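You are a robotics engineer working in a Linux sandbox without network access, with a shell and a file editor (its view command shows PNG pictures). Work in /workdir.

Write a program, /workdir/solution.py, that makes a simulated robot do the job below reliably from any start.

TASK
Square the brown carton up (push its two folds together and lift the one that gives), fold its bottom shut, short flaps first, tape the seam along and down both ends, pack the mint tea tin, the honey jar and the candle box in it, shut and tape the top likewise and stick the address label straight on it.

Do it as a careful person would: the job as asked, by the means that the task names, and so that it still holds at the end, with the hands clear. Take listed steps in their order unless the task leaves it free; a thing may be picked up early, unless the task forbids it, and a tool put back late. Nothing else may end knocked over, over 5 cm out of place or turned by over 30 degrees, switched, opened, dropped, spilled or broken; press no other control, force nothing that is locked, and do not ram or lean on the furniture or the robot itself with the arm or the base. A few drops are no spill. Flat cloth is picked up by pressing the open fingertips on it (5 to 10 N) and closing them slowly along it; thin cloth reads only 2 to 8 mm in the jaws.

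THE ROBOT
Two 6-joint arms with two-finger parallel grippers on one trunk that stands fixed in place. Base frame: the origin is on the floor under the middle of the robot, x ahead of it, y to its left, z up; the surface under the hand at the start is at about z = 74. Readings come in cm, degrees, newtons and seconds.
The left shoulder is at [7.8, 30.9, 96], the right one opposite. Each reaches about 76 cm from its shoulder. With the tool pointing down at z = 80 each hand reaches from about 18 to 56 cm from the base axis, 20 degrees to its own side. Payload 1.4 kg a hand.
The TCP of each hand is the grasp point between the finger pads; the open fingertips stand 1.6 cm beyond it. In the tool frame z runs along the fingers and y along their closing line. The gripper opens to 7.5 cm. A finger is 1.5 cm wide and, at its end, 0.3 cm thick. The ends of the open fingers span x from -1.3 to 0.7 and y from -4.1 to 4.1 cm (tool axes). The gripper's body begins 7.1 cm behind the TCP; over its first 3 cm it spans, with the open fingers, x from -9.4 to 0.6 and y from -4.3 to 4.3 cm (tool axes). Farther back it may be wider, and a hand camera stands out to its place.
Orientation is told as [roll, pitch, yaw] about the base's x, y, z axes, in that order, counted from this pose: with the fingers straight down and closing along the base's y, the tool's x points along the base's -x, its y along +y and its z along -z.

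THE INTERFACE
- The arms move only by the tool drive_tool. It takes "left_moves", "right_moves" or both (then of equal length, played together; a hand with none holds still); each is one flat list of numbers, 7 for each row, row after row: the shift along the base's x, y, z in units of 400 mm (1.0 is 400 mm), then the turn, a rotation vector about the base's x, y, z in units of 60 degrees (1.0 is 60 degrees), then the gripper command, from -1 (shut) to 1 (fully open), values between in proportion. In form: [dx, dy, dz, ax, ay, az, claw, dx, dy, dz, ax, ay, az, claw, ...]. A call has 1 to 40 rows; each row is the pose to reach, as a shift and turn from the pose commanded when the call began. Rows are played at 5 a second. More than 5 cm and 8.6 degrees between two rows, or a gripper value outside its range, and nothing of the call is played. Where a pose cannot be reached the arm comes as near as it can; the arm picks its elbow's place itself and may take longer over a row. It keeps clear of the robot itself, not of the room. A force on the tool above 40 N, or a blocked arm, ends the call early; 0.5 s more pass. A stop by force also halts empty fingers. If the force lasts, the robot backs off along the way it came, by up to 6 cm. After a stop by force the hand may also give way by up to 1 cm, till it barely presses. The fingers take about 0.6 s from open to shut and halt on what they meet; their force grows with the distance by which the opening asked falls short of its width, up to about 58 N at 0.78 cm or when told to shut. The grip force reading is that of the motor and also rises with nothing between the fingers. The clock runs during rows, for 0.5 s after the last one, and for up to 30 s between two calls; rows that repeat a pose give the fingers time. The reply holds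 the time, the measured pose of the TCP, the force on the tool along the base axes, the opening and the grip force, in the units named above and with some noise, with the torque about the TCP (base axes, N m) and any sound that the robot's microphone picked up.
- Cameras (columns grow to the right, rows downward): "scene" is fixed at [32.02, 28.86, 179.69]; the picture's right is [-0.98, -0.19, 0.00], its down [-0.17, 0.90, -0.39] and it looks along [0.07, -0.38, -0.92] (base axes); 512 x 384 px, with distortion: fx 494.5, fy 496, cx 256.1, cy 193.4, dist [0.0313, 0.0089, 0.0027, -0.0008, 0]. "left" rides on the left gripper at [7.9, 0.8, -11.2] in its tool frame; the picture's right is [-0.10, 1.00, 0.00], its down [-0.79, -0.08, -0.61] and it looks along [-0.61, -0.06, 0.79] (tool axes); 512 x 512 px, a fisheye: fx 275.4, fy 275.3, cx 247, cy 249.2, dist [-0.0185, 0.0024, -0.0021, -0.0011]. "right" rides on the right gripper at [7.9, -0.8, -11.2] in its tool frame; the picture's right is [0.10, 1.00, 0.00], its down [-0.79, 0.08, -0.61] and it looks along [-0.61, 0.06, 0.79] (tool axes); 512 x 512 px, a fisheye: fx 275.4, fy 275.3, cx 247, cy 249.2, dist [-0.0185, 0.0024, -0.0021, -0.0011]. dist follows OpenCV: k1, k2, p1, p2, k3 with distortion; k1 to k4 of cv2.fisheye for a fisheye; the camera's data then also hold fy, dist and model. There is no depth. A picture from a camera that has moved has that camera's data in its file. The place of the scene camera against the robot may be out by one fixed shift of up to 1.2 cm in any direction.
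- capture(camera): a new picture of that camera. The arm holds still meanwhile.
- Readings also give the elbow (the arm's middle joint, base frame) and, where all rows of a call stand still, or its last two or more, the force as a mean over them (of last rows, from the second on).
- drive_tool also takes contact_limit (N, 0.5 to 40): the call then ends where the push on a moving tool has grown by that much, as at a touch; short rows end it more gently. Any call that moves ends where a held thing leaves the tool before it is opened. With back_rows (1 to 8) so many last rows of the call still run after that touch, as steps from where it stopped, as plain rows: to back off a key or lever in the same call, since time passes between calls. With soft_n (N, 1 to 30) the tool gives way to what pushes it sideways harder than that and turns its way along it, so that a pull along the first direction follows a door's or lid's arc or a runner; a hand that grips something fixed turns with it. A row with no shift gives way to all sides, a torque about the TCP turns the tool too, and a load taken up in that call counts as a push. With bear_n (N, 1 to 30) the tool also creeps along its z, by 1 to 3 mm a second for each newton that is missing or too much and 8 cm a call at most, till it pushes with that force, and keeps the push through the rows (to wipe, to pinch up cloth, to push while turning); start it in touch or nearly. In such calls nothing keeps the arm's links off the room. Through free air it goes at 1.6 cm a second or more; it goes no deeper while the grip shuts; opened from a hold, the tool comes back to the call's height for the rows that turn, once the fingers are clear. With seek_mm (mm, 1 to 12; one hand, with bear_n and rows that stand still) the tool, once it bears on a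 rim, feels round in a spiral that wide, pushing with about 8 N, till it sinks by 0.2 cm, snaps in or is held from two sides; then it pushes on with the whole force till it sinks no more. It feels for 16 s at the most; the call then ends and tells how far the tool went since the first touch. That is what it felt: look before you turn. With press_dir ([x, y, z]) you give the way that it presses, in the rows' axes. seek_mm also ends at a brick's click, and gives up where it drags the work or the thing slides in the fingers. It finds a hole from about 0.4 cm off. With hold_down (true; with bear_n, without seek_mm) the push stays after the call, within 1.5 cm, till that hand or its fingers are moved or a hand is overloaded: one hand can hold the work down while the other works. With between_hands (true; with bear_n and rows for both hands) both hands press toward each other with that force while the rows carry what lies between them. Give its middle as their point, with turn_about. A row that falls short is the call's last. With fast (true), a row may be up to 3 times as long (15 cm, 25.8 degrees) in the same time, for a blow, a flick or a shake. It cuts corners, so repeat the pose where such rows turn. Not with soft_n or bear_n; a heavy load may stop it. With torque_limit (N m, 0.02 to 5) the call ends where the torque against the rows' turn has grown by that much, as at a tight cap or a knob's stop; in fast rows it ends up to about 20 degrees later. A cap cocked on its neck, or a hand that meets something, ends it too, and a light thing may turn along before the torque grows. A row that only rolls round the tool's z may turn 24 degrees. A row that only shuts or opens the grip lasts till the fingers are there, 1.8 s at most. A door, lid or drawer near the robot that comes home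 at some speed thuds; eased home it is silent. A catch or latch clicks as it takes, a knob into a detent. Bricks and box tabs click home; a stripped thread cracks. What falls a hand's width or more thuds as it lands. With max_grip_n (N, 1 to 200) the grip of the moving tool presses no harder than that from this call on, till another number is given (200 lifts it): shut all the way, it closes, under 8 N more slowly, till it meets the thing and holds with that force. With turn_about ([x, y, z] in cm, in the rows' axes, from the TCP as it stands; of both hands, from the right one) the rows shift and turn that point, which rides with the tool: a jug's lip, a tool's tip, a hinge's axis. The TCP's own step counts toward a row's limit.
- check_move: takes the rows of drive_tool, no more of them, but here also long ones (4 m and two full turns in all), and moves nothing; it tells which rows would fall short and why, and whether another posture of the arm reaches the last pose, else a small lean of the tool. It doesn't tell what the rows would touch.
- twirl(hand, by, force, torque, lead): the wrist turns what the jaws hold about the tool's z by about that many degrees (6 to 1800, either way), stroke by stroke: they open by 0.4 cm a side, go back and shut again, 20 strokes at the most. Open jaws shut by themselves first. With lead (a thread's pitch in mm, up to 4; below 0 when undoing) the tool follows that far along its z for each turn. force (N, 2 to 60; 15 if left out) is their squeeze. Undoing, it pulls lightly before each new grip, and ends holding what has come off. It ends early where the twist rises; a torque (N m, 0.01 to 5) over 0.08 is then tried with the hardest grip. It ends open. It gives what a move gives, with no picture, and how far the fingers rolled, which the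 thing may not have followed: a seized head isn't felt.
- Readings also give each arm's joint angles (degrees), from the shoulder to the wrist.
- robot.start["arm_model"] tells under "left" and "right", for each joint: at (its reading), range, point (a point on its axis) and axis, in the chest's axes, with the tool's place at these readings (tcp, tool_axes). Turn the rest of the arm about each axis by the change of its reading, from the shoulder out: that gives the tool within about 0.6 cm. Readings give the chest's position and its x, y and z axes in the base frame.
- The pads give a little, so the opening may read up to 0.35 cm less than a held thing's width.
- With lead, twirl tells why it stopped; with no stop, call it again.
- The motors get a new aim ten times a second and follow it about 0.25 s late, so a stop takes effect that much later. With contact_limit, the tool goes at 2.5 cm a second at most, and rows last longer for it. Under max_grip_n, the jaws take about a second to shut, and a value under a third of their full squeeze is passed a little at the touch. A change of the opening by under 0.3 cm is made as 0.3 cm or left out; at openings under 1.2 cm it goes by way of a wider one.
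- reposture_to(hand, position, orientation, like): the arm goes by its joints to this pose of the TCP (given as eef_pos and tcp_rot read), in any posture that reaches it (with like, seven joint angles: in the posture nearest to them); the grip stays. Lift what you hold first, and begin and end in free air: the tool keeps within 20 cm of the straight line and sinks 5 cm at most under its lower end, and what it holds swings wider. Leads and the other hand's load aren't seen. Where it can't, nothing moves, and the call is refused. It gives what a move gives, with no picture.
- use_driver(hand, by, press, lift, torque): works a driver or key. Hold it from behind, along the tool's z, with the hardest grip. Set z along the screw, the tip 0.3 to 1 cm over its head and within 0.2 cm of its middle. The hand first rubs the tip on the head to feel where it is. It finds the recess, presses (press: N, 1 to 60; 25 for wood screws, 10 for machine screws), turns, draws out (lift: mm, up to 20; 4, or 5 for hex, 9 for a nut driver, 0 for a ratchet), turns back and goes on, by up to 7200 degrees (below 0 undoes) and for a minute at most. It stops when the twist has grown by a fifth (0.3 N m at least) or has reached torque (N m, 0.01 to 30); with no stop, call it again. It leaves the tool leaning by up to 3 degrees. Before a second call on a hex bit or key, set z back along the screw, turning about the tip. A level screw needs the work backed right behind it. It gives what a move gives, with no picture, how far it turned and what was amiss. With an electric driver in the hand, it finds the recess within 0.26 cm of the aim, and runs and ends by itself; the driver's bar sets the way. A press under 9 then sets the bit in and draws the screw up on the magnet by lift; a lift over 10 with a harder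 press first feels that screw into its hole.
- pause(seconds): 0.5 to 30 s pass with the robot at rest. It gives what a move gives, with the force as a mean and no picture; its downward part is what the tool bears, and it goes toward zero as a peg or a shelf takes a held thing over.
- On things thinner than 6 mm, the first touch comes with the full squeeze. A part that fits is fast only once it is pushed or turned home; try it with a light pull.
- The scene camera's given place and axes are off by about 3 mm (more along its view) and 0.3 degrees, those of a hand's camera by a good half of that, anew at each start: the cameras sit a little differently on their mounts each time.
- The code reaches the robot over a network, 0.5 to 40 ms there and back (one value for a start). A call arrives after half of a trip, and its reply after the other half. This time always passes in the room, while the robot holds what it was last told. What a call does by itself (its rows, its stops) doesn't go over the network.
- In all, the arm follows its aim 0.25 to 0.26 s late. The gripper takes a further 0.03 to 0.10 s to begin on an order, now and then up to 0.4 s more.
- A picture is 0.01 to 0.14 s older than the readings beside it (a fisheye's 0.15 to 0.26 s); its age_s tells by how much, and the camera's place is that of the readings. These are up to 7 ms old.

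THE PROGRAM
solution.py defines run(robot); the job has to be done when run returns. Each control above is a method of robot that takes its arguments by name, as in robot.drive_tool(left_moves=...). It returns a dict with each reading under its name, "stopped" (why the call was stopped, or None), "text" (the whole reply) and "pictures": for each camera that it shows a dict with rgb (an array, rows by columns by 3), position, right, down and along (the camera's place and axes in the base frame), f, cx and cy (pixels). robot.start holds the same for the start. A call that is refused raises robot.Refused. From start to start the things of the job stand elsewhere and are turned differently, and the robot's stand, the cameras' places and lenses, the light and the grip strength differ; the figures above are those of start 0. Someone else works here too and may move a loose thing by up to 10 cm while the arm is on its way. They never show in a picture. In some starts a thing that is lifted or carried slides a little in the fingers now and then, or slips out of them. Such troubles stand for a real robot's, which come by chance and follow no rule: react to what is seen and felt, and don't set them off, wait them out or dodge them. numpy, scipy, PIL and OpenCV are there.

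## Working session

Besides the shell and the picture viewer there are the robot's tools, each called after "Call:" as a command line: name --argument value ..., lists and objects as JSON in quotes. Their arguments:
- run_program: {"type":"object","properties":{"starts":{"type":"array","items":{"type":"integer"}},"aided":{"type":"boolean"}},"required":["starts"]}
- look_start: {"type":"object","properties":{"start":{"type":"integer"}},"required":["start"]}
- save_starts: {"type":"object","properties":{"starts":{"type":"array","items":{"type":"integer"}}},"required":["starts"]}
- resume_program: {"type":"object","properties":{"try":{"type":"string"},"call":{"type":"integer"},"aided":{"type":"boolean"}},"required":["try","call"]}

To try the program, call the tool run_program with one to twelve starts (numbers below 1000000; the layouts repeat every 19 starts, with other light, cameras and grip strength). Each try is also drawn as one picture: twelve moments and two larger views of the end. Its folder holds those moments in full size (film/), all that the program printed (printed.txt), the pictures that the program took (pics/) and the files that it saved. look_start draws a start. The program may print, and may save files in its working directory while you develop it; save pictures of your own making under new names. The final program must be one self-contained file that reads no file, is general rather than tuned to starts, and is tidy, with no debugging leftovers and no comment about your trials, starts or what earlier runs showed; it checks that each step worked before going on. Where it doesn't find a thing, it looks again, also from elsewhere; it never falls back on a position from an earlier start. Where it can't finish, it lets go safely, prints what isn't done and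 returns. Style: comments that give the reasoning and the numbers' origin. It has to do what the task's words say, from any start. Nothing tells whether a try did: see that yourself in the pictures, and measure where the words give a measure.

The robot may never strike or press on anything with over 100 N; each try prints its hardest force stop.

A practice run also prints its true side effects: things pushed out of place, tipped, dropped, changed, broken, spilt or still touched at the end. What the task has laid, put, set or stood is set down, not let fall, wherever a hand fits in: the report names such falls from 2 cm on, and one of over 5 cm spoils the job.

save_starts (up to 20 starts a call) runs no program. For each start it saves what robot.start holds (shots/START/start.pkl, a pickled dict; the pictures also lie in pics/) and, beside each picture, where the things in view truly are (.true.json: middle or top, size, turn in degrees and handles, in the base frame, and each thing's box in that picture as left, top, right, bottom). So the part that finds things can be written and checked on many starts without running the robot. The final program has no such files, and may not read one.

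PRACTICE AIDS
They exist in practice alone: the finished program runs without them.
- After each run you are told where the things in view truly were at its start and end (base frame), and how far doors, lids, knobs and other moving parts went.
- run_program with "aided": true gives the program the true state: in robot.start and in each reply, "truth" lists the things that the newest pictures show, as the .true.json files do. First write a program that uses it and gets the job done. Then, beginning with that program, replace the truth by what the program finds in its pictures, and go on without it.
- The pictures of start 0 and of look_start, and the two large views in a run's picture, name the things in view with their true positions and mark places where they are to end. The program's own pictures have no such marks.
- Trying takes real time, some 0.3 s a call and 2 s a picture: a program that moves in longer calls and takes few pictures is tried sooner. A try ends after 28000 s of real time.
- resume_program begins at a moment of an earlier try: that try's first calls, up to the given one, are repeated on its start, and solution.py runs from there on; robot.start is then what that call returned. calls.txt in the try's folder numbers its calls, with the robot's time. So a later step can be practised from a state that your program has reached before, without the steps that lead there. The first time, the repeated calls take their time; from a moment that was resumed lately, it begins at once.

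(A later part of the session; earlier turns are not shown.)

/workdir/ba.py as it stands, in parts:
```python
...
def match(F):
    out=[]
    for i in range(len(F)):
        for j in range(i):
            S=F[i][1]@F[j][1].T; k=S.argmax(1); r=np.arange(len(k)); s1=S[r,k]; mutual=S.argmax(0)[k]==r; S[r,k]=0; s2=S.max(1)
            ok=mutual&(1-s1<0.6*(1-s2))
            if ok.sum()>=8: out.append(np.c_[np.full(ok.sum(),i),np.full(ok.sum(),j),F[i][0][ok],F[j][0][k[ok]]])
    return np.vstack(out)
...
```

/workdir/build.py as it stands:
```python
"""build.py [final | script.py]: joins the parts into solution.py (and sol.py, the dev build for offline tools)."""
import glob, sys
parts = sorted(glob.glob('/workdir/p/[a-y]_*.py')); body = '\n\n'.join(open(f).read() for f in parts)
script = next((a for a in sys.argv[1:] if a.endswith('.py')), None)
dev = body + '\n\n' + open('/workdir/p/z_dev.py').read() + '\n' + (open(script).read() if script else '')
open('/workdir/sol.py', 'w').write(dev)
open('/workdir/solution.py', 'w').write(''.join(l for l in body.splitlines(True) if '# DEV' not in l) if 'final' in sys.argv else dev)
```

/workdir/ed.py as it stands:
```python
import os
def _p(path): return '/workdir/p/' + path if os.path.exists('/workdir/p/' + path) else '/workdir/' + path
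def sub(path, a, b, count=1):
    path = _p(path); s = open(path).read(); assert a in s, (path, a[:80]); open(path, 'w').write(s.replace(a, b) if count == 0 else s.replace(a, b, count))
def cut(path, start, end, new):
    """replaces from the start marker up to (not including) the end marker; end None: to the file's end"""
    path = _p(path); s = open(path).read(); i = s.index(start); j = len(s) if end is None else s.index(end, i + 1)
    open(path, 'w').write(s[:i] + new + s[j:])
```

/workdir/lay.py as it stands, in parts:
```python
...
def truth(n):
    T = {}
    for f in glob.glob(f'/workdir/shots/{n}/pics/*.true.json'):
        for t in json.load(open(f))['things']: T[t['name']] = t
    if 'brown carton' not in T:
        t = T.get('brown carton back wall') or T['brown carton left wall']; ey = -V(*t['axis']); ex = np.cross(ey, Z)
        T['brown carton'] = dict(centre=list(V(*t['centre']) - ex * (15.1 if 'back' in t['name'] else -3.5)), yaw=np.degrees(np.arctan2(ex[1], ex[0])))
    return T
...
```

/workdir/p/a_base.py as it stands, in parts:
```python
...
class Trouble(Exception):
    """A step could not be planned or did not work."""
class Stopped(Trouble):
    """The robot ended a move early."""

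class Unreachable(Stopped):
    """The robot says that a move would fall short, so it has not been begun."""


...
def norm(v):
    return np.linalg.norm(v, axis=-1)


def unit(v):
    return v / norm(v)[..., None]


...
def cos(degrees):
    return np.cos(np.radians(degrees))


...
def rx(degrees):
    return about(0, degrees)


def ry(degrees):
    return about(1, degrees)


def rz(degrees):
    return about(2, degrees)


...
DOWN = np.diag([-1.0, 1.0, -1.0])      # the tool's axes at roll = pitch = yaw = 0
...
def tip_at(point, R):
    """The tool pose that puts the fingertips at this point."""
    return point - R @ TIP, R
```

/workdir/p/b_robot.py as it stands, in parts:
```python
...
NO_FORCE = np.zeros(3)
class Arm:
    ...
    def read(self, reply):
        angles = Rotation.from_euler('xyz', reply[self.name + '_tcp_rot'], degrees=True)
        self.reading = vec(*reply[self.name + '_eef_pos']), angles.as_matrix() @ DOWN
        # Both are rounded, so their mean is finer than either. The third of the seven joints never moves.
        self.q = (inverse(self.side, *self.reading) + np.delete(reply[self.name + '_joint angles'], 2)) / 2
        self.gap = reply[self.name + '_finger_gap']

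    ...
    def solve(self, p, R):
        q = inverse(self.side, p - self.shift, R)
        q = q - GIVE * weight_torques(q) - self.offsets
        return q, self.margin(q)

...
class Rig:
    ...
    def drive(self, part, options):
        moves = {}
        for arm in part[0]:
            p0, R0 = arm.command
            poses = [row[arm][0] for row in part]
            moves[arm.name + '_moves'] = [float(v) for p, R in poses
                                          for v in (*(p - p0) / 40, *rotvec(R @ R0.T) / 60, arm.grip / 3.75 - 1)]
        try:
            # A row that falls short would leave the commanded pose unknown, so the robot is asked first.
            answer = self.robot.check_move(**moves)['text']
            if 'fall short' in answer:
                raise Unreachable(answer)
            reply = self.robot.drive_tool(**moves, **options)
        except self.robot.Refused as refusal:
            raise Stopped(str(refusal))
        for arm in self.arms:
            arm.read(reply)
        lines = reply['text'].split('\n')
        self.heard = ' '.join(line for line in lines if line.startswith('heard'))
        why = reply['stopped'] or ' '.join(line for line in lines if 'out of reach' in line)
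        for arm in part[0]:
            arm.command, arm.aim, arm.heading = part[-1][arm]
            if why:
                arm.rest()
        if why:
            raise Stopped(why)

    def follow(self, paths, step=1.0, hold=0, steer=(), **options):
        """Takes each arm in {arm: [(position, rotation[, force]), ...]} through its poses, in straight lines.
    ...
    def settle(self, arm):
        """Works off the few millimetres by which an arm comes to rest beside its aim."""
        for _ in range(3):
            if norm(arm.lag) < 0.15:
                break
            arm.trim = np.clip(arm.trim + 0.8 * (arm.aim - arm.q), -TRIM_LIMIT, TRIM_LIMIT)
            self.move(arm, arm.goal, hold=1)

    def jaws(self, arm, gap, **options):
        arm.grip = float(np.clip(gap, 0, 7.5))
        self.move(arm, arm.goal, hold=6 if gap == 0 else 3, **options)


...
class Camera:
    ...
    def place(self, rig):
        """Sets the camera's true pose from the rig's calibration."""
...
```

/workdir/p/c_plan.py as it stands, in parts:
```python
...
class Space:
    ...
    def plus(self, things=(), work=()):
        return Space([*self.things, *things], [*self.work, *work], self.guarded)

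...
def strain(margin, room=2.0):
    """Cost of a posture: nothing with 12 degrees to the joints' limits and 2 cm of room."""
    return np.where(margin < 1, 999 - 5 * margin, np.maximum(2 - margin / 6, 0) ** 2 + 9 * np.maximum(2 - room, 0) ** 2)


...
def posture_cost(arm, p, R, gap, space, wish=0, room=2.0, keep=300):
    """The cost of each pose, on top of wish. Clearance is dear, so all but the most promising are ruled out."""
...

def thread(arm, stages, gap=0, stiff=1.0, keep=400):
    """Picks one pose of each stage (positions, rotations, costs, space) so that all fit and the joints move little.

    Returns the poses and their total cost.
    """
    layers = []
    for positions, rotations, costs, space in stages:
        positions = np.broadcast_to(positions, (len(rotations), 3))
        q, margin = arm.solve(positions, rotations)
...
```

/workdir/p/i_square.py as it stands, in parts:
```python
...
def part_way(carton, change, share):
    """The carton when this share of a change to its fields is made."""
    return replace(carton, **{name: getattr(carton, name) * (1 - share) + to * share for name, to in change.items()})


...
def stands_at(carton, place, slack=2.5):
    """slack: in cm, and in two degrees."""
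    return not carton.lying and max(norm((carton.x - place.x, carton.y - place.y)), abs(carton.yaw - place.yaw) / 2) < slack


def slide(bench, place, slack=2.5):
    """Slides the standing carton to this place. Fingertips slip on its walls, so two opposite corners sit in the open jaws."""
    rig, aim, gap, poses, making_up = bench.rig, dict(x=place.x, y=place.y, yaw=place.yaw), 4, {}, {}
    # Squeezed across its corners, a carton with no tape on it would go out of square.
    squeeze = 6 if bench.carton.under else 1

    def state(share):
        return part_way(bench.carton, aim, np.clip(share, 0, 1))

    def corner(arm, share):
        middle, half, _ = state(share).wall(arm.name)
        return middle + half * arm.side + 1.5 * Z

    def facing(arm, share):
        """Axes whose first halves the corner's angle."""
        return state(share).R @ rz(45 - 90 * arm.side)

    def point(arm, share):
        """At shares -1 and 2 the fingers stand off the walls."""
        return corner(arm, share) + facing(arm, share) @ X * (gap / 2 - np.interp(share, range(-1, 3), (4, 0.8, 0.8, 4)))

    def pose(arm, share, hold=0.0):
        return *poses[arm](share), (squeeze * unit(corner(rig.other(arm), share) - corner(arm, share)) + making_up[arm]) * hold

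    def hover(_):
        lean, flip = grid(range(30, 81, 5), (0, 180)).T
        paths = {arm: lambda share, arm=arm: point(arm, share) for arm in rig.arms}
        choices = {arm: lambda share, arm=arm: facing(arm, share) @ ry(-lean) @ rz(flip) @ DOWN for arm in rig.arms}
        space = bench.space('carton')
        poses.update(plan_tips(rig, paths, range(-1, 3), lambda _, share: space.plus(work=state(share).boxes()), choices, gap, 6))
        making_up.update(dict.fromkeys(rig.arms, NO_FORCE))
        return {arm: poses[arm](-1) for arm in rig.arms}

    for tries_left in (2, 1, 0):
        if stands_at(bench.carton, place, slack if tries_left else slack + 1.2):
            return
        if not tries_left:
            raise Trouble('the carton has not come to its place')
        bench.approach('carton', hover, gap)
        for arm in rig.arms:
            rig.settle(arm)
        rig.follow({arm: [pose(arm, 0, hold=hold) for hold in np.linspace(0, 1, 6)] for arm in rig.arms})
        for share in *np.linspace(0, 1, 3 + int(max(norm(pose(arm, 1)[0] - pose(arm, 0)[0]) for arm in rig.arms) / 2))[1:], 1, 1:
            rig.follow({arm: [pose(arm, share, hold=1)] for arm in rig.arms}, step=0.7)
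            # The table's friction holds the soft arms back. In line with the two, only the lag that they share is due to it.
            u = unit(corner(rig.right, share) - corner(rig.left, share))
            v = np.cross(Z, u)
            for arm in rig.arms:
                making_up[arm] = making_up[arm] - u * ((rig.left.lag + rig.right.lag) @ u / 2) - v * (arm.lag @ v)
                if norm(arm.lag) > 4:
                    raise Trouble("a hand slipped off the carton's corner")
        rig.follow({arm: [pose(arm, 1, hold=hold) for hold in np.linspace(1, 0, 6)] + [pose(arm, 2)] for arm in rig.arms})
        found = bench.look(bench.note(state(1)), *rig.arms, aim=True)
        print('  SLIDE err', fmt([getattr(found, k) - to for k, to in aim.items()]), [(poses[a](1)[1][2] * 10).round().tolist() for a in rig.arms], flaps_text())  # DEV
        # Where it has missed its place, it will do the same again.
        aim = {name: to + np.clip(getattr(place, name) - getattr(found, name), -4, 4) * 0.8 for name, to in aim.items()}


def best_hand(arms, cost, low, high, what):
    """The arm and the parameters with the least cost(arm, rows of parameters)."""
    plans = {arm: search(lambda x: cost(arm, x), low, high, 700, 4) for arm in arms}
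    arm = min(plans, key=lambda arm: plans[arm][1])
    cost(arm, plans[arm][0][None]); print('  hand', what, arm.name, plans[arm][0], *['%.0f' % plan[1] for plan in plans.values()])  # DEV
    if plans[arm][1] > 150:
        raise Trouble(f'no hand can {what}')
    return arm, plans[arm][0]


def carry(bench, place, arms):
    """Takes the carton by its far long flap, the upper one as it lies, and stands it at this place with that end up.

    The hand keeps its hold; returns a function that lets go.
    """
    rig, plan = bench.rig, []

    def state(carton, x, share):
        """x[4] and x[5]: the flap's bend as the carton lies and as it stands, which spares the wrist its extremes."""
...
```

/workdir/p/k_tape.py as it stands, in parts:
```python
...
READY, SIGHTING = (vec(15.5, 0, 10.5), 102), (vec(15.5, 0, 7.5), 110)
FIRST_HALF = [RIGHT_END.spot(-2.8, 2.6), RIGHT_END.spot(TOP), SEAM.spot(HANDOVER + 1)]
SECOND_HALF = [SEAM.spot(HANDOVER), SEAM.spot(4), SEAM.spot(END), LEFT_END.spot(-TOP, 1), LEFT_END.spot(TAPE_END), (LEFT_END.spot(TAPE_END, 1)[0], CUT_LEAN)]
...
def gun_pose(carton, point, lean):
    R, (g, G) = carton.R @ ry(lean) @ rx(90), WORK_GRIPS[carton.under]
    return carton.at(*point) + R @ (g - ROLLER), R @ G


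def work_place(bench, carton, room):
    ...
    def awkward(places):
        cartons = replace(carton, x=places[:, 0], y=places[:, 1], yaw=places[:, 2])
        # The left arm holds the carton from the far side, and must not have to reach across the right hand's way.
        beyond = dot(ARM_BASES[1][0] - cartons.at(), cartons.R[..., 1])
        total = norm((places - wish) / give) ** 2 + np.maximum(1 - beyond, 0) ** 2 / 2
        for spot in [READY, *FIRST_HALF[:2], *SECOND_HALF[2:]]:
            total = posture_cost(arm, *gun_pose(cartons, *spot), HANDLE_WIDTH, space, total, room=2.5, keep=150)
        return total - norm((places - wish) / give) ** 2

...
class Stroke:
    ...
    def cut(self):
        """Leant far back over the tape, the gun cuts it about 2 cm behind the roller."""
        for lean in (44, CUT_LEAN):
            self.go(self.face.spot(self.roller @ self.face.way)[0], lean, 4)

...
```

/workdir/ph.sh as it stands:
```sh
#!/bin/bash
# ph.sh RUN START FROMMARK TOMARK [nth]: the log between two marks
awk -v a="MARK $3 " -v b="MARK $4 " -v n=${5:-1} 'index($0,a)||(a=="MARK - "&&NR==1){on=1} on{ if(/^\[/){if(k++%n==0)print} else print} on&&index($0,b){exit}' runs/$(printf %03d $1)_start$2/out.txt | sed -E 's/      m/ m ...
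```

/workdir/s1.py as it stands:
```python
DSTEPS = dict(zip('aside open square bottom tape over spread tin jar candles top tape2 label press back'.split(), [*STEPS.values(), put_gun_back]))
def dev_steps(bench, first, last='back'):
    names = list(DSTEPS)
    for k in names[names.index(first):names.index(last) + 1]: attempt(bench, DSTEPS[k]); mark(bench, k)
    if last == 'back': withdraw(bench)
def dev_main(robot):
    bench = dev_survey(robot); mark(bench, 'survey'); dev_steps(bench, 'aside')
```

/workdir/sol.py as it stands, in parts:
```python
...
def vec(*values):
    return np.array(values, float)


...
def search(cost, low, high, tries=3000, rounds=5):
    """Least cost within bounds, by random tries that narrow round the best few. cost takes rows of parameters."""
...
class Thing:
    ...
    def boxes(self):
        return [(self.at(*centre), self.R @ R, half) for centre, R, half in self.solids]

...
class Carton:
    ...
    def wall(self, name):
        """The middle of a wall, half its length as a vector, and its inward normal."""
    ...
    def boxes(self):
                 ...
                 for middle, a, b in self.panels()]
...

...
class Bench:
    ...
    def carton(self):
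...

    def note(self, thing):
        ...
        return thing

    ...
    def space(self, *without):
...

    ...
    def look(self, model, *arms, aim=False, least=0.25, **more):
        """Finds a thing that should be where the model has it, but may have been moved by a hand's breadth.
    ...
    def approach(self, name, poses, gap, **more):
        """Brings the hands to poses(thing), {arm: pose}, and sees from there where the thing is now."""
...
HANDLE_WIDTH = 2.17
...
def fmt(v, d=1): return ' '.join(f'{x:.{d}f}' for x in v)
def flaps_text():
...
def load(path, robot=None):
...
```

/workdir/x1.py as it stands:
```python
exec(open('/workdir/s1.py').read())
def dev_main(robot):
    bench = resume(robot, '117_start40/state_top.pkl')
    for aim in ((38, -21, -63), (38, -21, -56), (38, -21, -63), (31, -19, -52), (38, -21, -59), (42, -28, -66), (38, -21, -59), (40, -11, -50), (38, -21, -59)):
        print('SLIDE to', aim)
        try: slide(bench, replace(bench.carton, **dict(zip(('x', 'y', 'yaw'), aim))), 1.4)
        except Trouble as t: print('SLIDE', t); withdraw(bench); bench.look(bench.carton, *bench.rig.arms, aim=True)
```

```bash
cd /workdir && cat > /tmp/e.py <<'E'
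from ed import *
s=open('p/i_square.py').read()
a,b=s.index('def best_hand('),s.index('def carry(')
best=s[a:b]; s=s[:a]+s[b:]; open('p/i_square.py','w').write(s)
sub('c_plan.py','def thread(',best+'def thread(')
cut('i_square.py', 'def slide(', 'def carry(', '''def slide(bench, place, slack=2.5):
    """Slides the standing carton to this place. Fingertips slip on its walls, so two opposite corners sit in the open jaws."""
    rig, aim, gap, plans = bench.rig, dict(x=place.x, y=place.y, yaw=place.yaw), 4.5, {}
    # Squeezed across its corners, a carton with no tape on it would go out of square.
    squeeze = 6 if bench.carton.under else 1

    def corner(arm, carton):
        middle, half, _ = carton.wall(arm.name)
        return middle + half * arm.side + 2 * Z

    def straddle(arm, carton, x, off=0):
        """x: the hand's turn from the line that halves the corner, its roll, its lean and a half turn about the fingers."""
        halving = carton.R @ rz(45 - 90 * arm.side)
        # A right angle lies on the half circle over the two fingertips. Board and fingers take up 0.8 cm.
        middle = rz(-x[..., 0])[..., 0] * gap / 2 * cos(x[..., 1:2]) - X * (0.8 + off)
        R = rz(x[..., 0]) @ rx(x[..., 1]) @ ry(-x[..., 2]) @ rz(180 * (x[..., 3] > 0)) @ DOWN
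        return tip_at(corner(arm, carton) + middle @ halving.T, halving @ R)

    def hover(carton):
        def cost(arm, x):
            total = norm(x[:, :2] / (12, 25)) ** 2
            for now in carton, replace(carton, **aim):
                for off in 0, 3.5:
                    total = posture_cost(arm, *straddle(arm, now, x, off), gap, bench.space('carton').plus(work=now.boxes()), total, 1.5)
            return total

        plans.update(best_hand([arm], cost, (-22, -35, 15, -1), (22, 35, 85, 1), "take the carton's corner") for arm in rig.arms)
        return {arm: straddle(arm, carton, x, 3.5) for arm, x in plans.items()}

    def go(carton, holds):
        """The table's friction holds the soft arms back. In line with the two, only the lag that they share is due to it."""
        along = unit(corner(rig.right, carton) - corner(rig.left, carton))
        rig.follow({arm: [(*straddle(arm, carton, x), (along * arm.side * squeeze + making_up[arm]) * hold) for hold in holds]
                    for arm, x in plans.items()}, step=0.7)
        across, shared = np.cross(Z, along), (rig.left.lag + rig.right.lag) @ along / 2
        for arm in rig.arms:
            making_up[arm] = making_up[arm] - along * shared - across * (arm.lag @ across)
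            if norm(arm.lag) > 4:
                raise Trouble("a hand slipped off the carton's corner")

    for tries_left in (2, 1, 0):
        if stands_at(bench.carton, place, slack if tries_left else slack + 1.2):
            return
        if not tries_left:
            raise Trouble('the carton has not come to its place')
        start, making_up = bench.approach('carton', hover, gap), dict.fromkeys(rig.arms, NO_FORCE)
        end = replace(start, **aim)
        for arm in rig.arms:
            rig.settle(arm)
        go(start, np.linspace(0, 1, 6))
        for share in *np.linspace(0, 1, 3 + int(max(norm(corner(arm, end) - corner(arm, start)) for arm in rig.arms) / 2))[1:], 1, 1:
            # With both fingers on the carton the robot may take it for held, and then for lost.
            with suppress(Lost):
                go(bench.note(part_way(start, aim, share)), [1])
        with suppress(Lost):
            go(end, np.linspace(1, 0, 6))
        for arm in rig.arms:
            arm.grip = gap + 1
        rig.follow({arm: [straddle(arm, end, x), straddle(arm, end, x, 3.5)] for arm, x in plans.items()})
        found = bench.look(end, *rig.arms, aim=True)
        print('  SLIDE err', fmt([getattr(found, k) - to for k, to in aim.items()]), *[x.round() for x in plans.values()], flaps_text())  # DEV
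        # Where it has missed its place, it will do the same again.
        aim = {name: to + np.clip(getattr(place, name) - getattr(found, name), -4, 4) * 0.8 for name, to in aim.items()}


''')
sub('a_base.py','''class Unreachable(''','''class Lost(Stopped):
    """The robot says that what it held has left the fingers."""


class Unreachable(''')
sub('b_robot.py','''            raise Stopped(why)''','''            raise Lost(why) if 'left the tool' in why else Stopped(why)''')
sub('k_tape.py','''        for spot in [READY, *FIRST_HALF[:2], *SECOND_HALF[2:]]:
            total = posture_cost(arm, *gun_pose(cartons, *spot), HANDLE_WIDTH, space, total, room=2.5, keep=150)
''','''        # The start of the stroke is farthest out, and has to be in reach even if the carton comes to stand a little askew.
        total += strain(arm.solve(*gun_pose(replace(cartons, yaw=cartons.yaw + 2.5), *FIRST_HALF[0]))[1])
        for spot in [READY, *FIRST_HALF[:2], *SECOND_HALF[2:]]:
            total = posture_cost(arm, *gun_pose(cartons, *spot), HANDLE_WIDTH, space, total, room=2.5, keep=150)
''')
E
PYTHONPATH=. python3 /tmp/e.py; python3 build.py x1.py
```

```text
(no output)
```

Call:
resume_program --try "117_start40" --call 1181 --aided true

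```text
start 40: the program ran to its end; ended at 1514 s after 448 calls; force stops 0; side effects: none; picture: runs/122_start40/film.png
truly, at the start (base frame, cm): brown carton middle [33.2, -12.8, 74.2], turned -94.0 degrees; mint tea tin middle [28.1, 5.7, 78.0], turned 95.0 degrees; brown carton inside top [29.0, -12.5, 81.8], turned -94.0 degrees; honey jar middle [27.5, 13.1, 77.8], turned 95.0 degrees; candle box middle [26.8, 20.5, 77.1], turned -175.0 degrees; address label middle [42.4, 10.8, 81.5], turned -73.0 degrees; gift tray middle [27.5, 13.1, 74.7], turned 95.0 degrees; label feeder middle [44.9, 11.6, 77.7], turned -73.0 degrees; brown carton left wall middle [33.5, -9.3, 74.8], turned to 2.0 degrees (shut 90.0, open 0.0); brown carton left bottom flap middle [25.3, -8.7, 74.8], turned to 0.0 degrees (shut 90.0, open 0.0); brown carton front bottom flap middle [24.6, -12.2, 74.2], turned to 0.0 degrees (shut 90.0, open 0.0); brown carton back wall middle [32.1, -27.8, 75.1], turned to 178.0 degrees (shut 90.0, open 0.0); brown carton back bottom flap middle [23.5, -27.1, 75.1], turned to 0.0 degrees (shut 90.0, open 0.0); brown carton left top flap middle [41.7, -9.9, 74.8], turned to 0.0 degrees (shut 90.0, open 0.0); brown carton front top flap middle [41.8, -13.4, 74.2], turned to 0.0 degrees (shut 90.0, open 0.0); brown carton back top flap middle [40.7, -28.4, 75.1], turned to 0.0 degrees (shut 90.0, open 0.0)
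truly, at the end (base frame, cm): brown carton middle [45.7, -16.4, 79.0], turned -61.0 degrees; mint tea tin middle [37.0, -13.1, 78.1], turned -60.0 degrees; candle box middle [38.1, -20.7, 76.9], turned -150.0 degrees; address label middle [42.4, 10.8, 81.5], turned -73.0 degrees; brown carton back top flap middle [35.1, -22.8, 86.1], turned to 53.0 degrees (shut 90.0, open 0.0); brown carton right top flap middle [42.6, -26.9, 82.9], turned to 97.5 degrees (shut 90.0, open 0.0); brown carton front top flap middle [43.1, -17.9, 86.2], turned to 51.4 degrees (shut 90.0, open 0.0); brown carton left top flap middle [35.6, -13.9, 83.5], turned to 88.4 degrees (shut 90.0, open 0.0); brown carton right wall middle [44.5, -30.1, 79.0], turned to 88.2 degrees (shut 90.0, open 0.0); brown carton back wall middle [32.5, -24.3, 79.0], turned to 91.8 degrees (shut 90.0, open 0.0); brown carton left wall middle [33.6, -10.6, 79.0], turned to 88.2 degrees (shut 90.0, open 0.0); brown carton right bottom flap middle [42.6, -26.9, 74.8], turned to 92.9 degrees (shut 90.0, open 0.0); brown carton left bottom flap middle [35.6, -13.9, 74.5], turned to 89.7 degrees (shut 90.0, open 0.0); brown carton front bottom flap middle [42.3, -18.3, 74.2], turned to 90.0 degrees (shut 90.0, open 0.0); label feeder middle [44.9, 11.6, 77.7], turned -73.0 degrees; leaflet middle [64.5, -14.7, 87.3], turned -90.0 degrees
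truly, parts that move: brown carton left wall turns from 90 (shut) to 0 (open) degrees: 2 at the start, 2 to 88.2 on the way, 88.2 at the end; brown carton left bottom flap turns from 90 (shut) to 0 (open) degrees: 0 at the start, 0 to 89.7 on the way, 89.7 at the end; brown carton front bottom flap turns from 90 (shut) to 0 (open) degrees: 0 at the start, 0 to 90 on the way, 90 at the end; brown carton back wall turns from 90 (shut) to 0 (open) degrees: 178 at the start, 91.8 to 178 on the way, 91.8 at the end; brown carton back bottom flap turns from 90 (shut) to 0 (open) degrees: 0 at the start, 0 to 0 on the way, 0 at the end; brown carton left top flap turns from 90 (shut) to 0 (open) degrees: 0 at the start, 0 to 88.7 on the way, 88.4 at the end; brown carton front top flap turns from 90 (shut) to 0 (open) degrees: 0 at the start, 0 to 51.8 on the way, 51.4 at the end; brown carton back top flap turns from 90 (shut) to 0 (open) degrees: 0 at the start, 0 to 53.2 on the way, 53 at the end
wall 398 cpu 27
```

```bash
cd /workdir && cat > sl.sh <<'E'
awk '/corner left/{l=$NF} /corner right/{r=$NF} /LOOK carton/{e=e" "$NF} /SLIDE/{print $0, "c", l, r, "| seen", e; e=""} /Error/' runs/$1*/out.txt | sed -E 's/(rb|[lrfB][tb])=[0-9]+ //g; s/\.([] ])/\1/g; s/ +/ /g' | cut -c1-170
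E
sh sl.sh 122 | sed 's/^\(SLIDE to.*)\).*/\1/'
```

```text
SLIDE to (38, -21, -63)
 SLIDE err 0.1 0.4 0.4 [-12 13 15 1] [ 0 0 15 1] th=88 45.4 -17.0 79.0 y-63 t90 c 6 0 | seen 0.3 0.4
SLIDE to (38, -21, -56)
 SLIDE err 0.1 0.3 -0.7 [-11 -5 22 0] [ 0 0 50 0] th=88 45.0 -16.3 79.0 y-57 t90 c 1 0 | seen 0.6 0.3
SLIDE to (38, -21, -63)
 SLIDE err -0.1 0.1 1.7 [-10 -4 22 1] [ 0 -0 48 1] th=88 45.1 -17.2 79.0 y-62 t90 c 1 0 | seen 0.3 0.7
SLIDE to (31, -19, -52)
 SLIDE err 0.2 0.1 0.5 [-18 -1 21 0] [-0 0 15 0] th=88 37.6 -14.0 79.0 y-52 t90 c 3 0 | seen -0.2 0.5
SLIDE to (38, -21, -59)
 SLIDE err 0.1 0.5 -1.2 [18 10 45 -0] [ 0 0 32 0] th=88 45.3 -16.6 79.0 y-60 t90 c 24 0 | seen 0.0 -0.2
SLIDE to (42, -28, -66)
 SLIDE err 0.0 0.3 0.4 [-7 16 15 0] [-0 -0 16 1] th=88 49.6 -24.5 79.0 y-66 t90 c 1 0 | seen 0.1 0.4
SLIDE to (38, -21, -59)
 SLIDE err 0.2 0.1 0.9 [-9 16 15 1] [-0 0 19 1] th=88 45.2 -16.9 79.0 y-58 t90 c 1 0 | seen 0.3 -0.1
SLIDE to (40, -11, -50)
 SLIDE err -0.1 -0.1 1.6 [-7 0 15 1] [-0 -0 54 1] th=88 46.2 -6.0 79.0 y-49 t90 c 28 0 | seen -0.4 0.6
SLIDE to (38, -21, -59)
 SLIDE err -0.8 -0.9 5.0 [-6 15 15 1] [ 0 -0 43 0] th=88 43.9 -17.4 79.0 y-54 t90 c 24 0 | seen 0.3 0.0
 SLIDE err -0.2 0.0 1.4 [-14 -2 21 1] [ 0 -0 50 0] th=88 45.7 -16.4 79.0 y-61 t90 c 2 0 | seen 0.5 0.2
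```

```bash
cd /workdir && cat > /tmp/e.py <<'E'
from ed import *
sub('i_square.py','''        # Where it has missed its place, it will do the same again.
        aim = {name: to + np.clip(getattr(place, name) - getattr(found, name), -4, 4) * 0.8 for name, to in aim.items()}
''','')
sub('i_square.py','''        found = bench.look(end, *rig.arms, aim=True)
''','''        bench.look(end, *rig.arms, aim=True)
''')
sub('i_square.py','getattr(found, k)','getattr(bench.carton, k)')
E
PYTHONPATH=. python3 /tmp/e.py; W=140 ./ph.sh 117 41 candles top 2 | grep -a -v "tips\|FLAPS" | sed -E 's/ 79.0//' | awk '/RETRY/{k=1} k&&n++>6{exit} {print}' | tail -26; for s in 42 44; do W=130 ./ph.sh 117 $s aside open | grep -a -B13 -m1 RETRY | grep -a -v slack | sed -n '1p;3p;7,10p'; grep -a "level" runs/117_start$s/out.txt | tr '\n' ' '; echo; done
```

```text
[993] l 25.2 -4.1 88.4 e 0.1 0 0 | r 39.7 -30.5 88.6 e 0 0.1 -0.1 | rt=-33 lt=-32 ft=-25 Bt=-20 36.5 -15.1 y-57
[997] l 25.8 -5.0 88.7 e 0.2 -0.3 0.5 | r 38.9 -29.3 88.9 e -0.2 0.2 0.4 | rt=-15 lt=-22 ft=-25 Bt=-20 36.5 -15.1 y-57
[1001] l 26.4 -5.8 88.9 e 0.2 -0.3 0.5 | r 38.1 -28.3 89.2 e 0 0 0 | rt=-6 lt=-12 ft=-25 Bt=-20 36.5 -15.1 y-57
[1005] l 26.9 -6.6 89.2 e -0.1 0.1 -0.1 | r 37.3 -27.1 89.3 e 0 -0.2 -0.2 | rt=6 lt=-8 ft=-25 Bt=-20 36.5 -15.2 y-57
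[1009] l 27.5 -7.4 89.3 e -0.2 0.2 -0.4 | r 36.5 -26.0 89.0 e 0.2 0 0 | rt=20 ft=-25 Bt=-20 36.5 -15.2 y-57
[1013] l 28.1 -8.2 89.2 e -0.1 0.1 -0.2 | r 35.8 -25.0 88.5 e 0.1 -0.2 0 | rt=34 lt=14 ft=-25 Bt=-20 36.5 -15.2 y-57
[1017] l 28.7 -9.0 89.0 e 0.3 0 0 | r 35.1 -24.1 87.6 e 0 -0.1 -0.1 | rt=51 lt=26 ft=-25 Bt=-20 36.5 -15.2 y-57
[1021] l 29.2 -9.8 88.6 e -0.1 0.1 0 | r 34.6 -23.4 86.5 e 0 -0.2 -0.1 | rt=66 lt=34 ft=-25 Bt=-20 36.5 -15.2 y-57
[1025] l 29.7 -10.4 88.1 e -0.1 0 -0.1 | r 34.3 -22.9 85.3 e 0.1 -0.1 0 | rt=80 lt=45 ft=-25 Bt=-20 36.5 -15.2 y-57
[1029] l 30.1 -11.1 87.4 e -0.2 0.2 -0.2 | r 34.1 -22.7 83.9 e 0.1 0 0 | rt=94 lt=54 ft=-25 Bt=-20 36.5 -15.2 y-57
[1033] l 30.5 -11.5 86.6 e 0.3 -0.2 0.3 | r 34.1 -22.7 82.5 e -0.1 0 0 | rt=105 lt=58 ft=-25 Bt=-20 37.1 -16.0 y-59
[1037] l 30.8 -11.9 85.7 e 0.1 -0.2 0.4 | r 34.3 -23.0 81.2 e -0.1 0 0 | rt=118 lt=67 ft=-25 Bt=-20 37.1 -16.0 y-59
[1041] l 30.9 -12.2 84.8 e 0.3 -0.2 0.2 | r 34.7 -23.6 80.0 e 0 0 0.1 | rt=129 lt=80 ft=-25 37.1 -16.0 y-59
[1045] l 31.0 -12.3 83.8 e 0.3 -0.2 0.2 | r 35.3 -24.3 e 0.1 0 0.1 | rt=142 lt=91 ft=-25 37.1 -16.0 y-59
[1049] l 31.0 -12.3 82.8 e 0.1 0 0.1 | r 35.9 -25.2 78.2 e 0 -0.1 0.1 | rt=154 lt=105 ft=-25 37.1 -16.0 y-59
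[1054] r 34.2 -22.9 85.0 e 0.3 -0.1 0 | rt=94 lt=105 ft=-25 Bt=-20 37.1 -16.0 y-58
[1058] r 24.8 -25.5 99.0 e 0.1 -0.2 0.1 | lt=105 ft=-25 Bt=-20 rt=94 37.1 -16.0 y-58
  LOOK carton 30.3 -19.9 -58.7 skew 92 moved 0.3 -0.6 -1.6 score 0.62 err 0 0.1 0 -0.7
[1062] r 24.8 -25.5 99.0 e 0.1 -0.2 0.1 | lt=105 ft=-25 Bt=-20 rt=94 37.1 -16.0 y-58 !! UNREACHABLE right hand would fall short: row 16 (row
  !! RETRY right hand would fall short: row 16, 17, 18, 19, 20, 21, 22, 23, 24, 25 (row 16: the arm would meet the robot's body; short by 0.
[1065] l 30.5 -12.1 86.5 e 0.4 -0.3 0.1 | lt=66 ft=-25 Bt=-20 rt=94 37.1 -16.0 y-58
[1069] l 28.3 44.9 103.3 e 0.2 0.4 0.7 | Bt=-20 rt=94 lt=63 ft=-25 37.1 -16.0 y-58
[1073] l 34.4 -8.0 97.4 e -0.5 -0.4 -0.2 | ft=-25 lt=63 Bt=-20 rt=94 37.1 -16.0 y-58
  LOOK carton 30.3 -20.0 -58.7 skew 92 moved 0 0 0 score 0.49 err 0 0.1 0 -0.7
[1080] l 35.1 -8.5 97.4 e -0.2 -0.1 -0.2 | Bt=-20 ft=-25 rt=94 lt=63 37.1 -16.0 y-58
  LOOK carton 30.3 -20.1 -59.2 skew 92 moved 0 -0.1 -0.5 score 0.54 err 0 0 0 -1.2
[170] r 39.5 -50.4 74.8 e -0.2 1.2 -0.1 | l 38.1 -12.4 74.1 e 1.3 0.2 0.2 | th=2 39.2 -23.4 74.2 y-90 t0
[174] r 39.5 -50.2 76.2 e -0.1 1.3 0.4 | l 38.1 -12.4 74.1 e 1.2 -0.3 0.4 | th=2 39.2 -23.6 74.8 y-90 t3
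[182] r 39.5 -50.2 76.2 e 0.1 1.5 0.6 | l 38.1 -12.4 74.1 e 1.1 -0.7 0.5 | th=2 39.3 -23.7 74.9 y-89 t3
[184] r 39.3 -46.0 83.4 e 0.9 -2.0 0.4 | l 38.1 -12.4 74.1 e 1.2 -0.2 0.2 | th=2 39.4 -23.4 77.0 y-89 t14
[186] r 39.5 -50.4 74.8 e -0.8 0.5 -0.2 | l 38.1 -12.4 74.1 e 0.7 -0.5 0.4 | th=2 38.6 -24.0 74.2 y-90 t0
[188] r 39.6 -52.4 75.8 e 0 -0.2 -0.1 | l 38.0 -10.4 75.1 e 0.3 -0.1 -0.1 | th=2 38.5 -24.1 74.2 y-90 t0
  level 0.3   level 0.1 
[170] r 42.5 -51.7 74.7 e 0 0.9 -0.3 | l 42.4 -13.7 74.1 e 1.3 -0.4 0.2 | th=2 44.6 -24.9 74.3 y-92 t0
[174] r 42.5 -51.5 76.1 e -0.1 1.2 0.1 | l 42.4 -13.7 74.1 e 1.1 -0.8 0.4 | th=2 44.4 -24.9 74.8 y-92 t3
[182] r 42.5 -51.5 76.1 e -0.1 1.5 0.4 | l 42.4 -13.7 74.1 e 1.0 -1.1 0.6 | th=2 44.4 -24.9 74.9 y-92 t3
[184] r 42.5 -47.3 83.2 e 0.7 -2.0 0.6 | l 42.4 -13.7 74.1 e 1.2 -0.4 0.3 | th=2 44.7 -24.6 77.0 y-91 t14
[186] r 42.5 -51.7 74.7 e -0.6 0.8 -0.3 | l 42.4 -13.7 74.1 e 0.6 -0.5 0.1 | th=2 44.0 -25.0 74.2 y-92 t0
[188] r 42.5 -53.7 75.7 e 0.1 0 -0.1 | l 42.4 -11.7 75.1 e 0.2 0 -0.1 | th=2 43.9 -25.0 74.2 y-91 t0
  level 0.1   level 0.0 
```

```bash
cd /workdir && cat p/l_pack.py; sed -n 1,72p p/h_gun.py; sed -n 84,125p p/h_gun.py
```

```text
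# ---------------------------------------------------------------- packing

GOODS = (TIN, JAR, CANDLES)
TRAY_FLOOR, CARTON_FLOOR = 0.6, 0.75      # above the table
# For each good: its size, the turn after which it looks the same, and the ranges of u and v for its middle in the carton.
# The right end stays free, so that the flap there can be bent in far enough to stay down.
PACKING = {TIN.name: ((5, 5, 6.8), 90, (-7.6, -7), (2.8, 4)), JAR.name: ((5, 5, 6.4), 1, (-7.5, -6.2), (-4, -2.8)),
           CANDLES.name: ((9, 4.6, 5), 180, (-0.8, 0.8), (-4, 4))}


def packing_place(bench, arm):
    """A hand can reach straight down only near its shoulder. The flaps are spread, but must leave it a way to the goods."""
    room = [rectangle(0, 0, 0, LENGTH, WIDTH, 4), rectangle(0, 0, 8, LENGTH + 6, WIDTH + 6, 4)]
    return bench.best_place(bench.carton, (37, -13 if arm is bench.left else -22, -56), (1.5, 2, 4), balls(np.vstack(room)[:, 0], 3),
                            lambda places: 2 * np.maximum(norm(places[:, :2] - shoulder(arm.side)[:2]) - 54, 0) ** 2)


def plan_packing(bench, arm, carton, good):
    """A cost, the grip in the good's frame, and the tool's pose and the good's place as it is set down in the carton."""
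    size, period, u_range, v_range = PACKING[good.name]
    size, gap, space = vec(*size), size[1] + 1, bench.space(good.name, 'carton').plus(carton.boxes())
    shell = grid([-1, 0, 1], [-1, 0, 1], [0.3, 0.65, 1]) * size * (0.5, 0.5, 1) * ((0.8, 0.8, 1) if period == 1 else 1)

    def poses(x):
        """x: the grip's turn, lean, depth and offset; the good's turn in the carton, its two tilts and its place."""
        turn, lean, depth, offset, final, tilt_u, tilt_v, u, v = x.T
        G = rz(np.round(turn / period) * period) @ ry(lean) @ DOWN
        g = point_of(offset, 0, size[2] - depth) - G @ TIP
        final = np.round(final / min(period, 90)) * min(period, 90)
        R = carton.R @ rx(tilt_u) @ ry(tilt_v) @ rz(final)
        foot = carton.at() + point_of(u, v, 0) @ carton.R.T
        foot[:, 2] = TABLE + CARTON_FLOOR - (grid([-1, 1], [-1, 1], [0]) * size / 2 @ R.transpose(0, 2, 1))[..., 2].min(1)
        return (g, G), (foot, R), final

    def cost(x):
        (g, G), (foot, R), _ = poses(x)
        points = foot[:, None] + shell @ R.transpose(0, 2, 1)
        total = (x[:, 1] / 50) ** 2 + 2 * (2.2 - x[:, 2]) + (x[:, 3] / 2) ** 2 + (x[:, 5] ** 2 + x[:, 6] ** 2) / 100
        u, v, _ = ((points - carton.at()) @ carton.R).T
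        total += 9 * np.maximum(np.maximum(u - 3.3, abs(v) + 0.5 - WIDTH / 2).max(0), 0) ** 2 + 99 * (abs(v).max(0) > WIDTH / 2)
        take, leave = (good.at(0, 0, TRAY_FLOOR) + g @ good.R.T, good.R @ G), (foot + apply(R, g), R @ G)
        total += sum(strain(arm.solve(*pose)[1]) for pose in (take, raised(take, 7), leave, raised(leave, 4))) / 2
        best = np.argsort(total)[:300]
        total[best] += 9 * np.maximum(1.2 - box_distance(points[best], space.things).min(1), 0) ** 2 - 999
        for pose, wider in (leave, 0), (raised(leave, 3), 0), (take, 1), (raised(take, 3.5), 1), (raised(take, 7.5), 1):
            total = posture_cost(arm, *pose, gap + wider, space, total, room=1.5, keep=200)
        return total + 999

    slack = (size[0] - 5) / 2
    x, least = search(cost, (-180, -45, 1.3, -slack, -180, -15, -15, u_range[0], v_range[0]),
                      (180, 45, 2.2, slack, 180, 15, 15, u_range[1], v_range[1]), 8000, 6)
    cost(x[None]); print('  pack', good.name, arm.name, x, '%.0f' % least)  # DEV
    (g, G), (foot, R), final = poses(x[None])
    place = replace(good, x=foot[0, 0], y=foot[0, 1], yaw=carton.yaw + final[0], z=TABLE + CARTON_FLOOR - TRAY_FLOOR)
    return least, (g[0] + TRAY_FLOOR * Z, G[0]), (foot[0] + R[0] @ g[0], R[0] @ G[0]), place


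def way_out(bench, arm, pose, up, gap, name):
    """Poses from a set-down to above the flaps. The higher the hand is, the more it may swing. up: of the good, in the tool frame."""
    stages, space = [], bench.space(name).beside(bench.rig.other(arm))
    for height in range(3, 19, 3):
        swing = RANDOM.random((400, 1)) * ((height - 3) / 15) ** 0.7
        rotations = turned(RANDOM.normal(0, 30, (400, 3)) * swing) @ pose[1]
        positions = pose[0] + Z * height + RANDOM.normal(0, (4, 4, 0), (400, 3)) * swing
        stages.append((positions, rotations, 10 * (1 - (rotations @ up)[:, 2]), space))
    return thread(arm, stages, gap, 6, 200)[0]


def put_in(bench, arm, name):
    rig, size = bench.rig, vec(*PACKING[name][0])
    gap, plan = size[1] + 1, []

    def grip(good):
        cost, *plan[:] = plan_packing(bench, arm, bench.carton, good)
        if cost > 45 + 30 * bench.failures:
            raise Trouble(f'the {arm.name} hand cannot set the {name} into the carton')
        return plan[0]

    filling = grid(np.linspace(-1, 1, int(size[0] / 2)), [-1, 1], [0, 0.5, 1]) * (size - 2) * (0.5, 0.5, 1) + (1 + TRAY_FLOOR) * Z
    park(rig, rig.other(arm), bench.space())
    pick_up(bench, arm, name, grip, (gap + 1, size[1] - 0.05), 20, balls(filling, 1.15), (2, filling.mean(0)))
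    (_, G), leave, place = plan
    way = way_out(bench, arm, leave, G[2], gap, name)
    travel(rig, arm, way[-1], bench.space(name), upright=G[2])
    rig.settle(arm)
    if not stands_at(bench.carton, bench.look(bench.carton, arm)):
        raise Trouble('the carton has been moved')
    rig.move(arm, *way[::-1], step=1.2)
    rig.settle(arm)
    rig.move(arm, leave, step=0.5, hold=2)
    arm.let_go()
    bench.note(place)
    rig.jaws(arm, gap)
    rig.move(arm, *way, step=1.5, hold=2)
    bench.look(place, arm, least=0.2)


def pack(bench, name):
    """Packs a good with the hand that has more room for it. From then on the good counts as part of the carton."""
    def bother(choice):
        return plan_packing(bench, *choice, bench.things[name])[0] + 8 * (choice[1] is not bench.carton)

    def inside():
        u, v, _ = (bench.things[name].at() - bench.carton.at()) @ bench.carton.R
        return abs(u) < LENGTH / 2 and abs(v) < WIDTH / 2

    if bench.failures:
        bench.look(bench.things[name], bench.left, aim=True, least=0.2)
    if not inside():
        arm, place = min([(arm, place) for arm in bench.rig.arms for place in (bench.carton, packing_place(bench, arm))], key=bother)
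        stand_up(bench, place, 1)
        put_in(bench, arm, name)
    if not inside():
        raise Trouble(f'the {name} is not in the carton')
    carton = bench.carton
    filling = [((centre - carton.at()) @ carton.R, carton.R.T @ R, half) for centre, R, half in bench.things.pop(name).boxes()]
    bench.note(replace(carton, contents=(*carton.contents, *filling)))
# ---------------------------------------------------------------- carrying things

def in_hand(filling, g, G):
    """A thing's balls in the frame of a tool that has this pose in the thing's."""
    return np.c_[(filling[:, :3] - g) @ G, filling[:, 3]]


def pick_up(bench, arm, name, grip, gaps, squeeze, filling, load):
    """Lifts a thing. grip(thing): the tool's pose in its frame. gaps: of the open jaws and with the thing between them.

    filling: balls that fill it. load: its weight and its centre of mass. Both are in its frame.
    """
    rig, plan = bench.rig, []

    def hover(thing):
        plan[:] = g, G = grip(thing)
        return {arm: (thing.at(*g) + 7.5 * Z, thing.R @ G)}

    thing = bench.approach(name, hover, gap=gaps[0])
    g, G = plan
    rig.move(arm, (thing.at(*g) + 3 * Z, thing.R @ G), step=1.5)
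    rig.settle(arm)
    rig.shift(arm, -3 * Z, step=0.8, hold=1)
    rig.jaws(arm, 0, max_grip_n=squeeze)
    if abs(arm.gap - gaps[1]) > 0.4:
        raise Trouble(f'the fingers missed the {name}')
    arm.cargo = bench.things.pop(name), g, G
    arm.held, arm.load = in_hand(filling, g, G), (load[0], (load[1] - g) @ G)
    rig.shift(arm, 6 * Z, step=1.5)


def set_down(bench, arm, place=None):
    """Sets what the hand carries on the table: at this place, or where it came from."""
    rig, (thing, g, G) = bench.rig, arm.cargo
    place = place or thing
    travel(rig, arm, (place.at(*g) + 4 * Z, place.R @ G), bench.space())
    rig.settle(arm)
    rig.shift(arm, -4 * Z, step=0.8, hold=1)
    arm.let_go()
    bench.note(place)
    rig.jaws(arm, max(6, arm.gap + 1.5))
    rig.shift(arm, 8 * Z, step=2, hold=2)
    return bench.look(place, arm)


def withdraw(bench):
    """Ends whatever the hands were at: they put back what they carry, let go of the carton and go to their sides."""
    rig = bench.rig
    for arm in rig.arms:
        arm.trim = np.zeros(6)
        if arm.cargo:
            rig.jaws(arm, 0)
        if arm.cargo and arm.gap < 1:
            # It has slipped out, and will be looked for under the hand.
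            (thing, g, G), (p, R) = arm.cargo, arm.pose
            x, y, _ = p - R @ G.T @ g
            bench.note(replace(thing, x=x, y=y, yaw=thing.yaw + rotvec(R @ G.T @ thing.R.T)[2]))
            arm.let_go()
        elif not arm.cargo and arm.grip == 0 and arm.gap > 0.15:
            rig.jaws(arm, max(3.5, arm.gap + 1.5))
    for arm in rig.arms * 2:
        with suppress(Stopped):       # if one arm is in the other's way, that one gets free at its second turn
            back_off(rig, arm, bench.space(), 4)
    for arm in sorted(rig.arms, key=lambda arm: bool(arm.cargo)):
        if arm.cargo:
            set_down(bench, arm)
        park(rig, arm, bench.space().plus(boxes_of(bench.doubts)))


# ---------------------------------------------------------------- the tape gun

# In the gun's frame: where its handle is gripped, its roller, and its centre of mass (from the torque that it causes).

def take_gun(bench, grip):
    pick_up(bench, bench.right, GUN.name, grip, (6, HANDLE_WIDTH), 200, GUN_BALLS, (GUN_WEIGHT, GUN_MASS))


def move_gun(bench, place):
    """Lays the gun at this place, with a grip as near to the plain one as the arm can take both here and there."""
    arm = bench.right

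    def there(gun, slack):
        return max(norm(gun.at() - place.at()), abs(wrap(gun.yaw - place.yaw)) / 3) < slack

    def grip(gun):
        aside, lean, flip = np.vstack([grid(range(-40, 41, 5), (-18, -30, -42), [0]), grid(range(-40, 41, 5), (-18, -4, 10), [180])]).T
        g, G = HANDLE + 0.03 * abs(aside)[:, None] * Z, rx(aside) @ ry(lean) @ rz(flip) @ DOWN
        margins = [arm.solve(now.placed(g) + up * Z, now.R @ G)[1] for now in (gun, place) for up in (0, 8)]
        best = np.argmin(strain(np.min(margins, 0)) + abs(aside) + abs(lean + 18) / 6 + flip / 90)
        return g[best], G[best]

    if not there(bench.things[GUN.name], 2):
        take_gun(bench, grip)
        if not there(set_down(bench, arm, place), 3.5):
            raise Trouble('the tape gun has not come to its place')


def lay_gun_aside(bench, flat):
    """Lays the gun out of the way of the flat carton's next place, and so that it can be taken up for work."""
    arm, gun = bench.right, bench.homes[GUN.name]
    room = np.vstack([GUN_BALLS + (0, 0, 0, 2), GUN_BALLS * (1, 1, 0, 0)])

    def awkward(places):
        guns = replace(gun, x=places[:, 0], y=places[:, 1], yaw=places[:, 2])
        margins = [arm.solve(guns.at(*g) + up * Z, guns.R @ G)[1] for g, G in (PLAIN_GRIP, *WORK_GRIPS.values()) for up in (0, 8)]
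        near = box_distance(guns.placed(GUN_BALLS[:, :3]), flat.boxes()[:4]) - GUN_BALLS[:, 3]
        return 3 * strain(np.min(margins, 0)) + 2 * np.maximum(8 - near.min(1), 0) ** 2

    bench.gun_place = bench.best_place(gun, (gun.x, min(gun.y, -58), gun.yaw + 15), (5, 5, 20), room, awkward)
    move_gun(bench, bench.gun_place)
```

```bash
cd /workdir && cat > mv.py <<'E'
import re, glob, sys, numpy as np
for f in sorted(sum((glob.glob(f'runs/{r}_*/out.txt') for r in sys.argv[1:]),[])):
    n=0; mark=''; out=[]
    for l in open(f,errors='ignore'):
        m=re.match(r'\[(\d+)\]',l)
        if m: n=m[1]
        if l.startswith('MARK'): mark=l.split()[1]
        if 'RETRY' in l: mark+='!'
        m=re.search(r'LOOK ([a-z ]+) .*moved (\S+) (\S+) (\S+)',l)
        if m and np.hypot(float(m[2]),float(m[3]))>3: out.append(f'{mark}:{n} {m[1].split()[-1]} {float(m[2]):.0f},{float(m[3]):.0f},{float(m[4]):.0f}')
    if out: print(f[5:-8].replace('start',''),' | '.join(out[:5]))
E
python3 mv.py 109 111 113 117
```

```text
109_0 square:502 carton 5,3,-8
109_1 open:231 carton 3,2,-3 | square:488 carton 3,2,-5 | bottom!:651 carton 3,-4,9
109_4 square:494 carton 3,2,-5 | over!:916 carton 10,3,27
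109_6 candles:1426 carton 4,5,28
109_7 survey!:149 gun -6,-2,-13
111_24 square:490 carton 3,2,1 | over!:822 carton 4,5,-13 | top!:1515 carton -2,11,20 | top!:1522 carton -6,-2,-32 | top!!:1540 carton -2,11,18
111_27 jar:1011 carton -0,-3,-8
111_29 spread:964 carton 2,-3,-1
111_30 tape:706 carton -4,3,4 | candles!:1064 carton 4,-2,9
111_31 open:225 carton 3,2,-1
111_37 bottom!!!!:1234 carton 2,-3,5
113_39 survey!:147 gun -5,0,0 | open!!:372 carton -8,-8,-0 | open!!:379 carton -8,-9,7 | open!!:386 carton -8,-8,-1 | open!!!:397 carton -8,-8,-1
113_47 tape:698 carton -3,3,2
117_40 tape:698 carton -4,2,11
117_41 over!:776 carton -6,-3,1 | top!:1471 carton 4,9,22
117_42 square:546 carton 2,2,-3 | top!:1562 carton 9,9,13
117_52 tape:907 carton -3,2,-3 | over!:985 carton 3,3,-6
117_64 tape:700 carton -4,-1,-12
```

```bash
cd /workdir && python3 build.py s1.py; cat > mv2.py <<'E'
import sys, glob; sys.path.insert(0,'.')
from sol import *
for f in sorted(sum((glob.glob(f'runs/{r}_*/pics.pkl') for r in sys.argv[1:]),[])):
    try: P=load(f)
    except Exception as e: continue
    out=[]
    for a,b in zip(P,P[1:]):
        for k,t in b.truth.items():
            if k in a.truth and 'centre' in t and 'now' not in t:
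                d=vec(*t['centre'])-a.truth[k]['centre']
                own=k in ('brown carton','red tape gun') and b.n>128 or k in ('mint tea tin','honey jar','candle box','address label') and b.n>780 and norm(d)>11.5 or k in ('mint tea tin','honey jar','candle box') and a.truth[k]['centre'][1]<-2
                if norm(d)>1.5 and not own: out.append(f'{a.n}-{b.n} {k} {d}')
    if out: print(f[5:-9],*out[:4],sep=' | ')
E
python3 mv2.py 102 109 111 113 117
```

```text
(no output)
```

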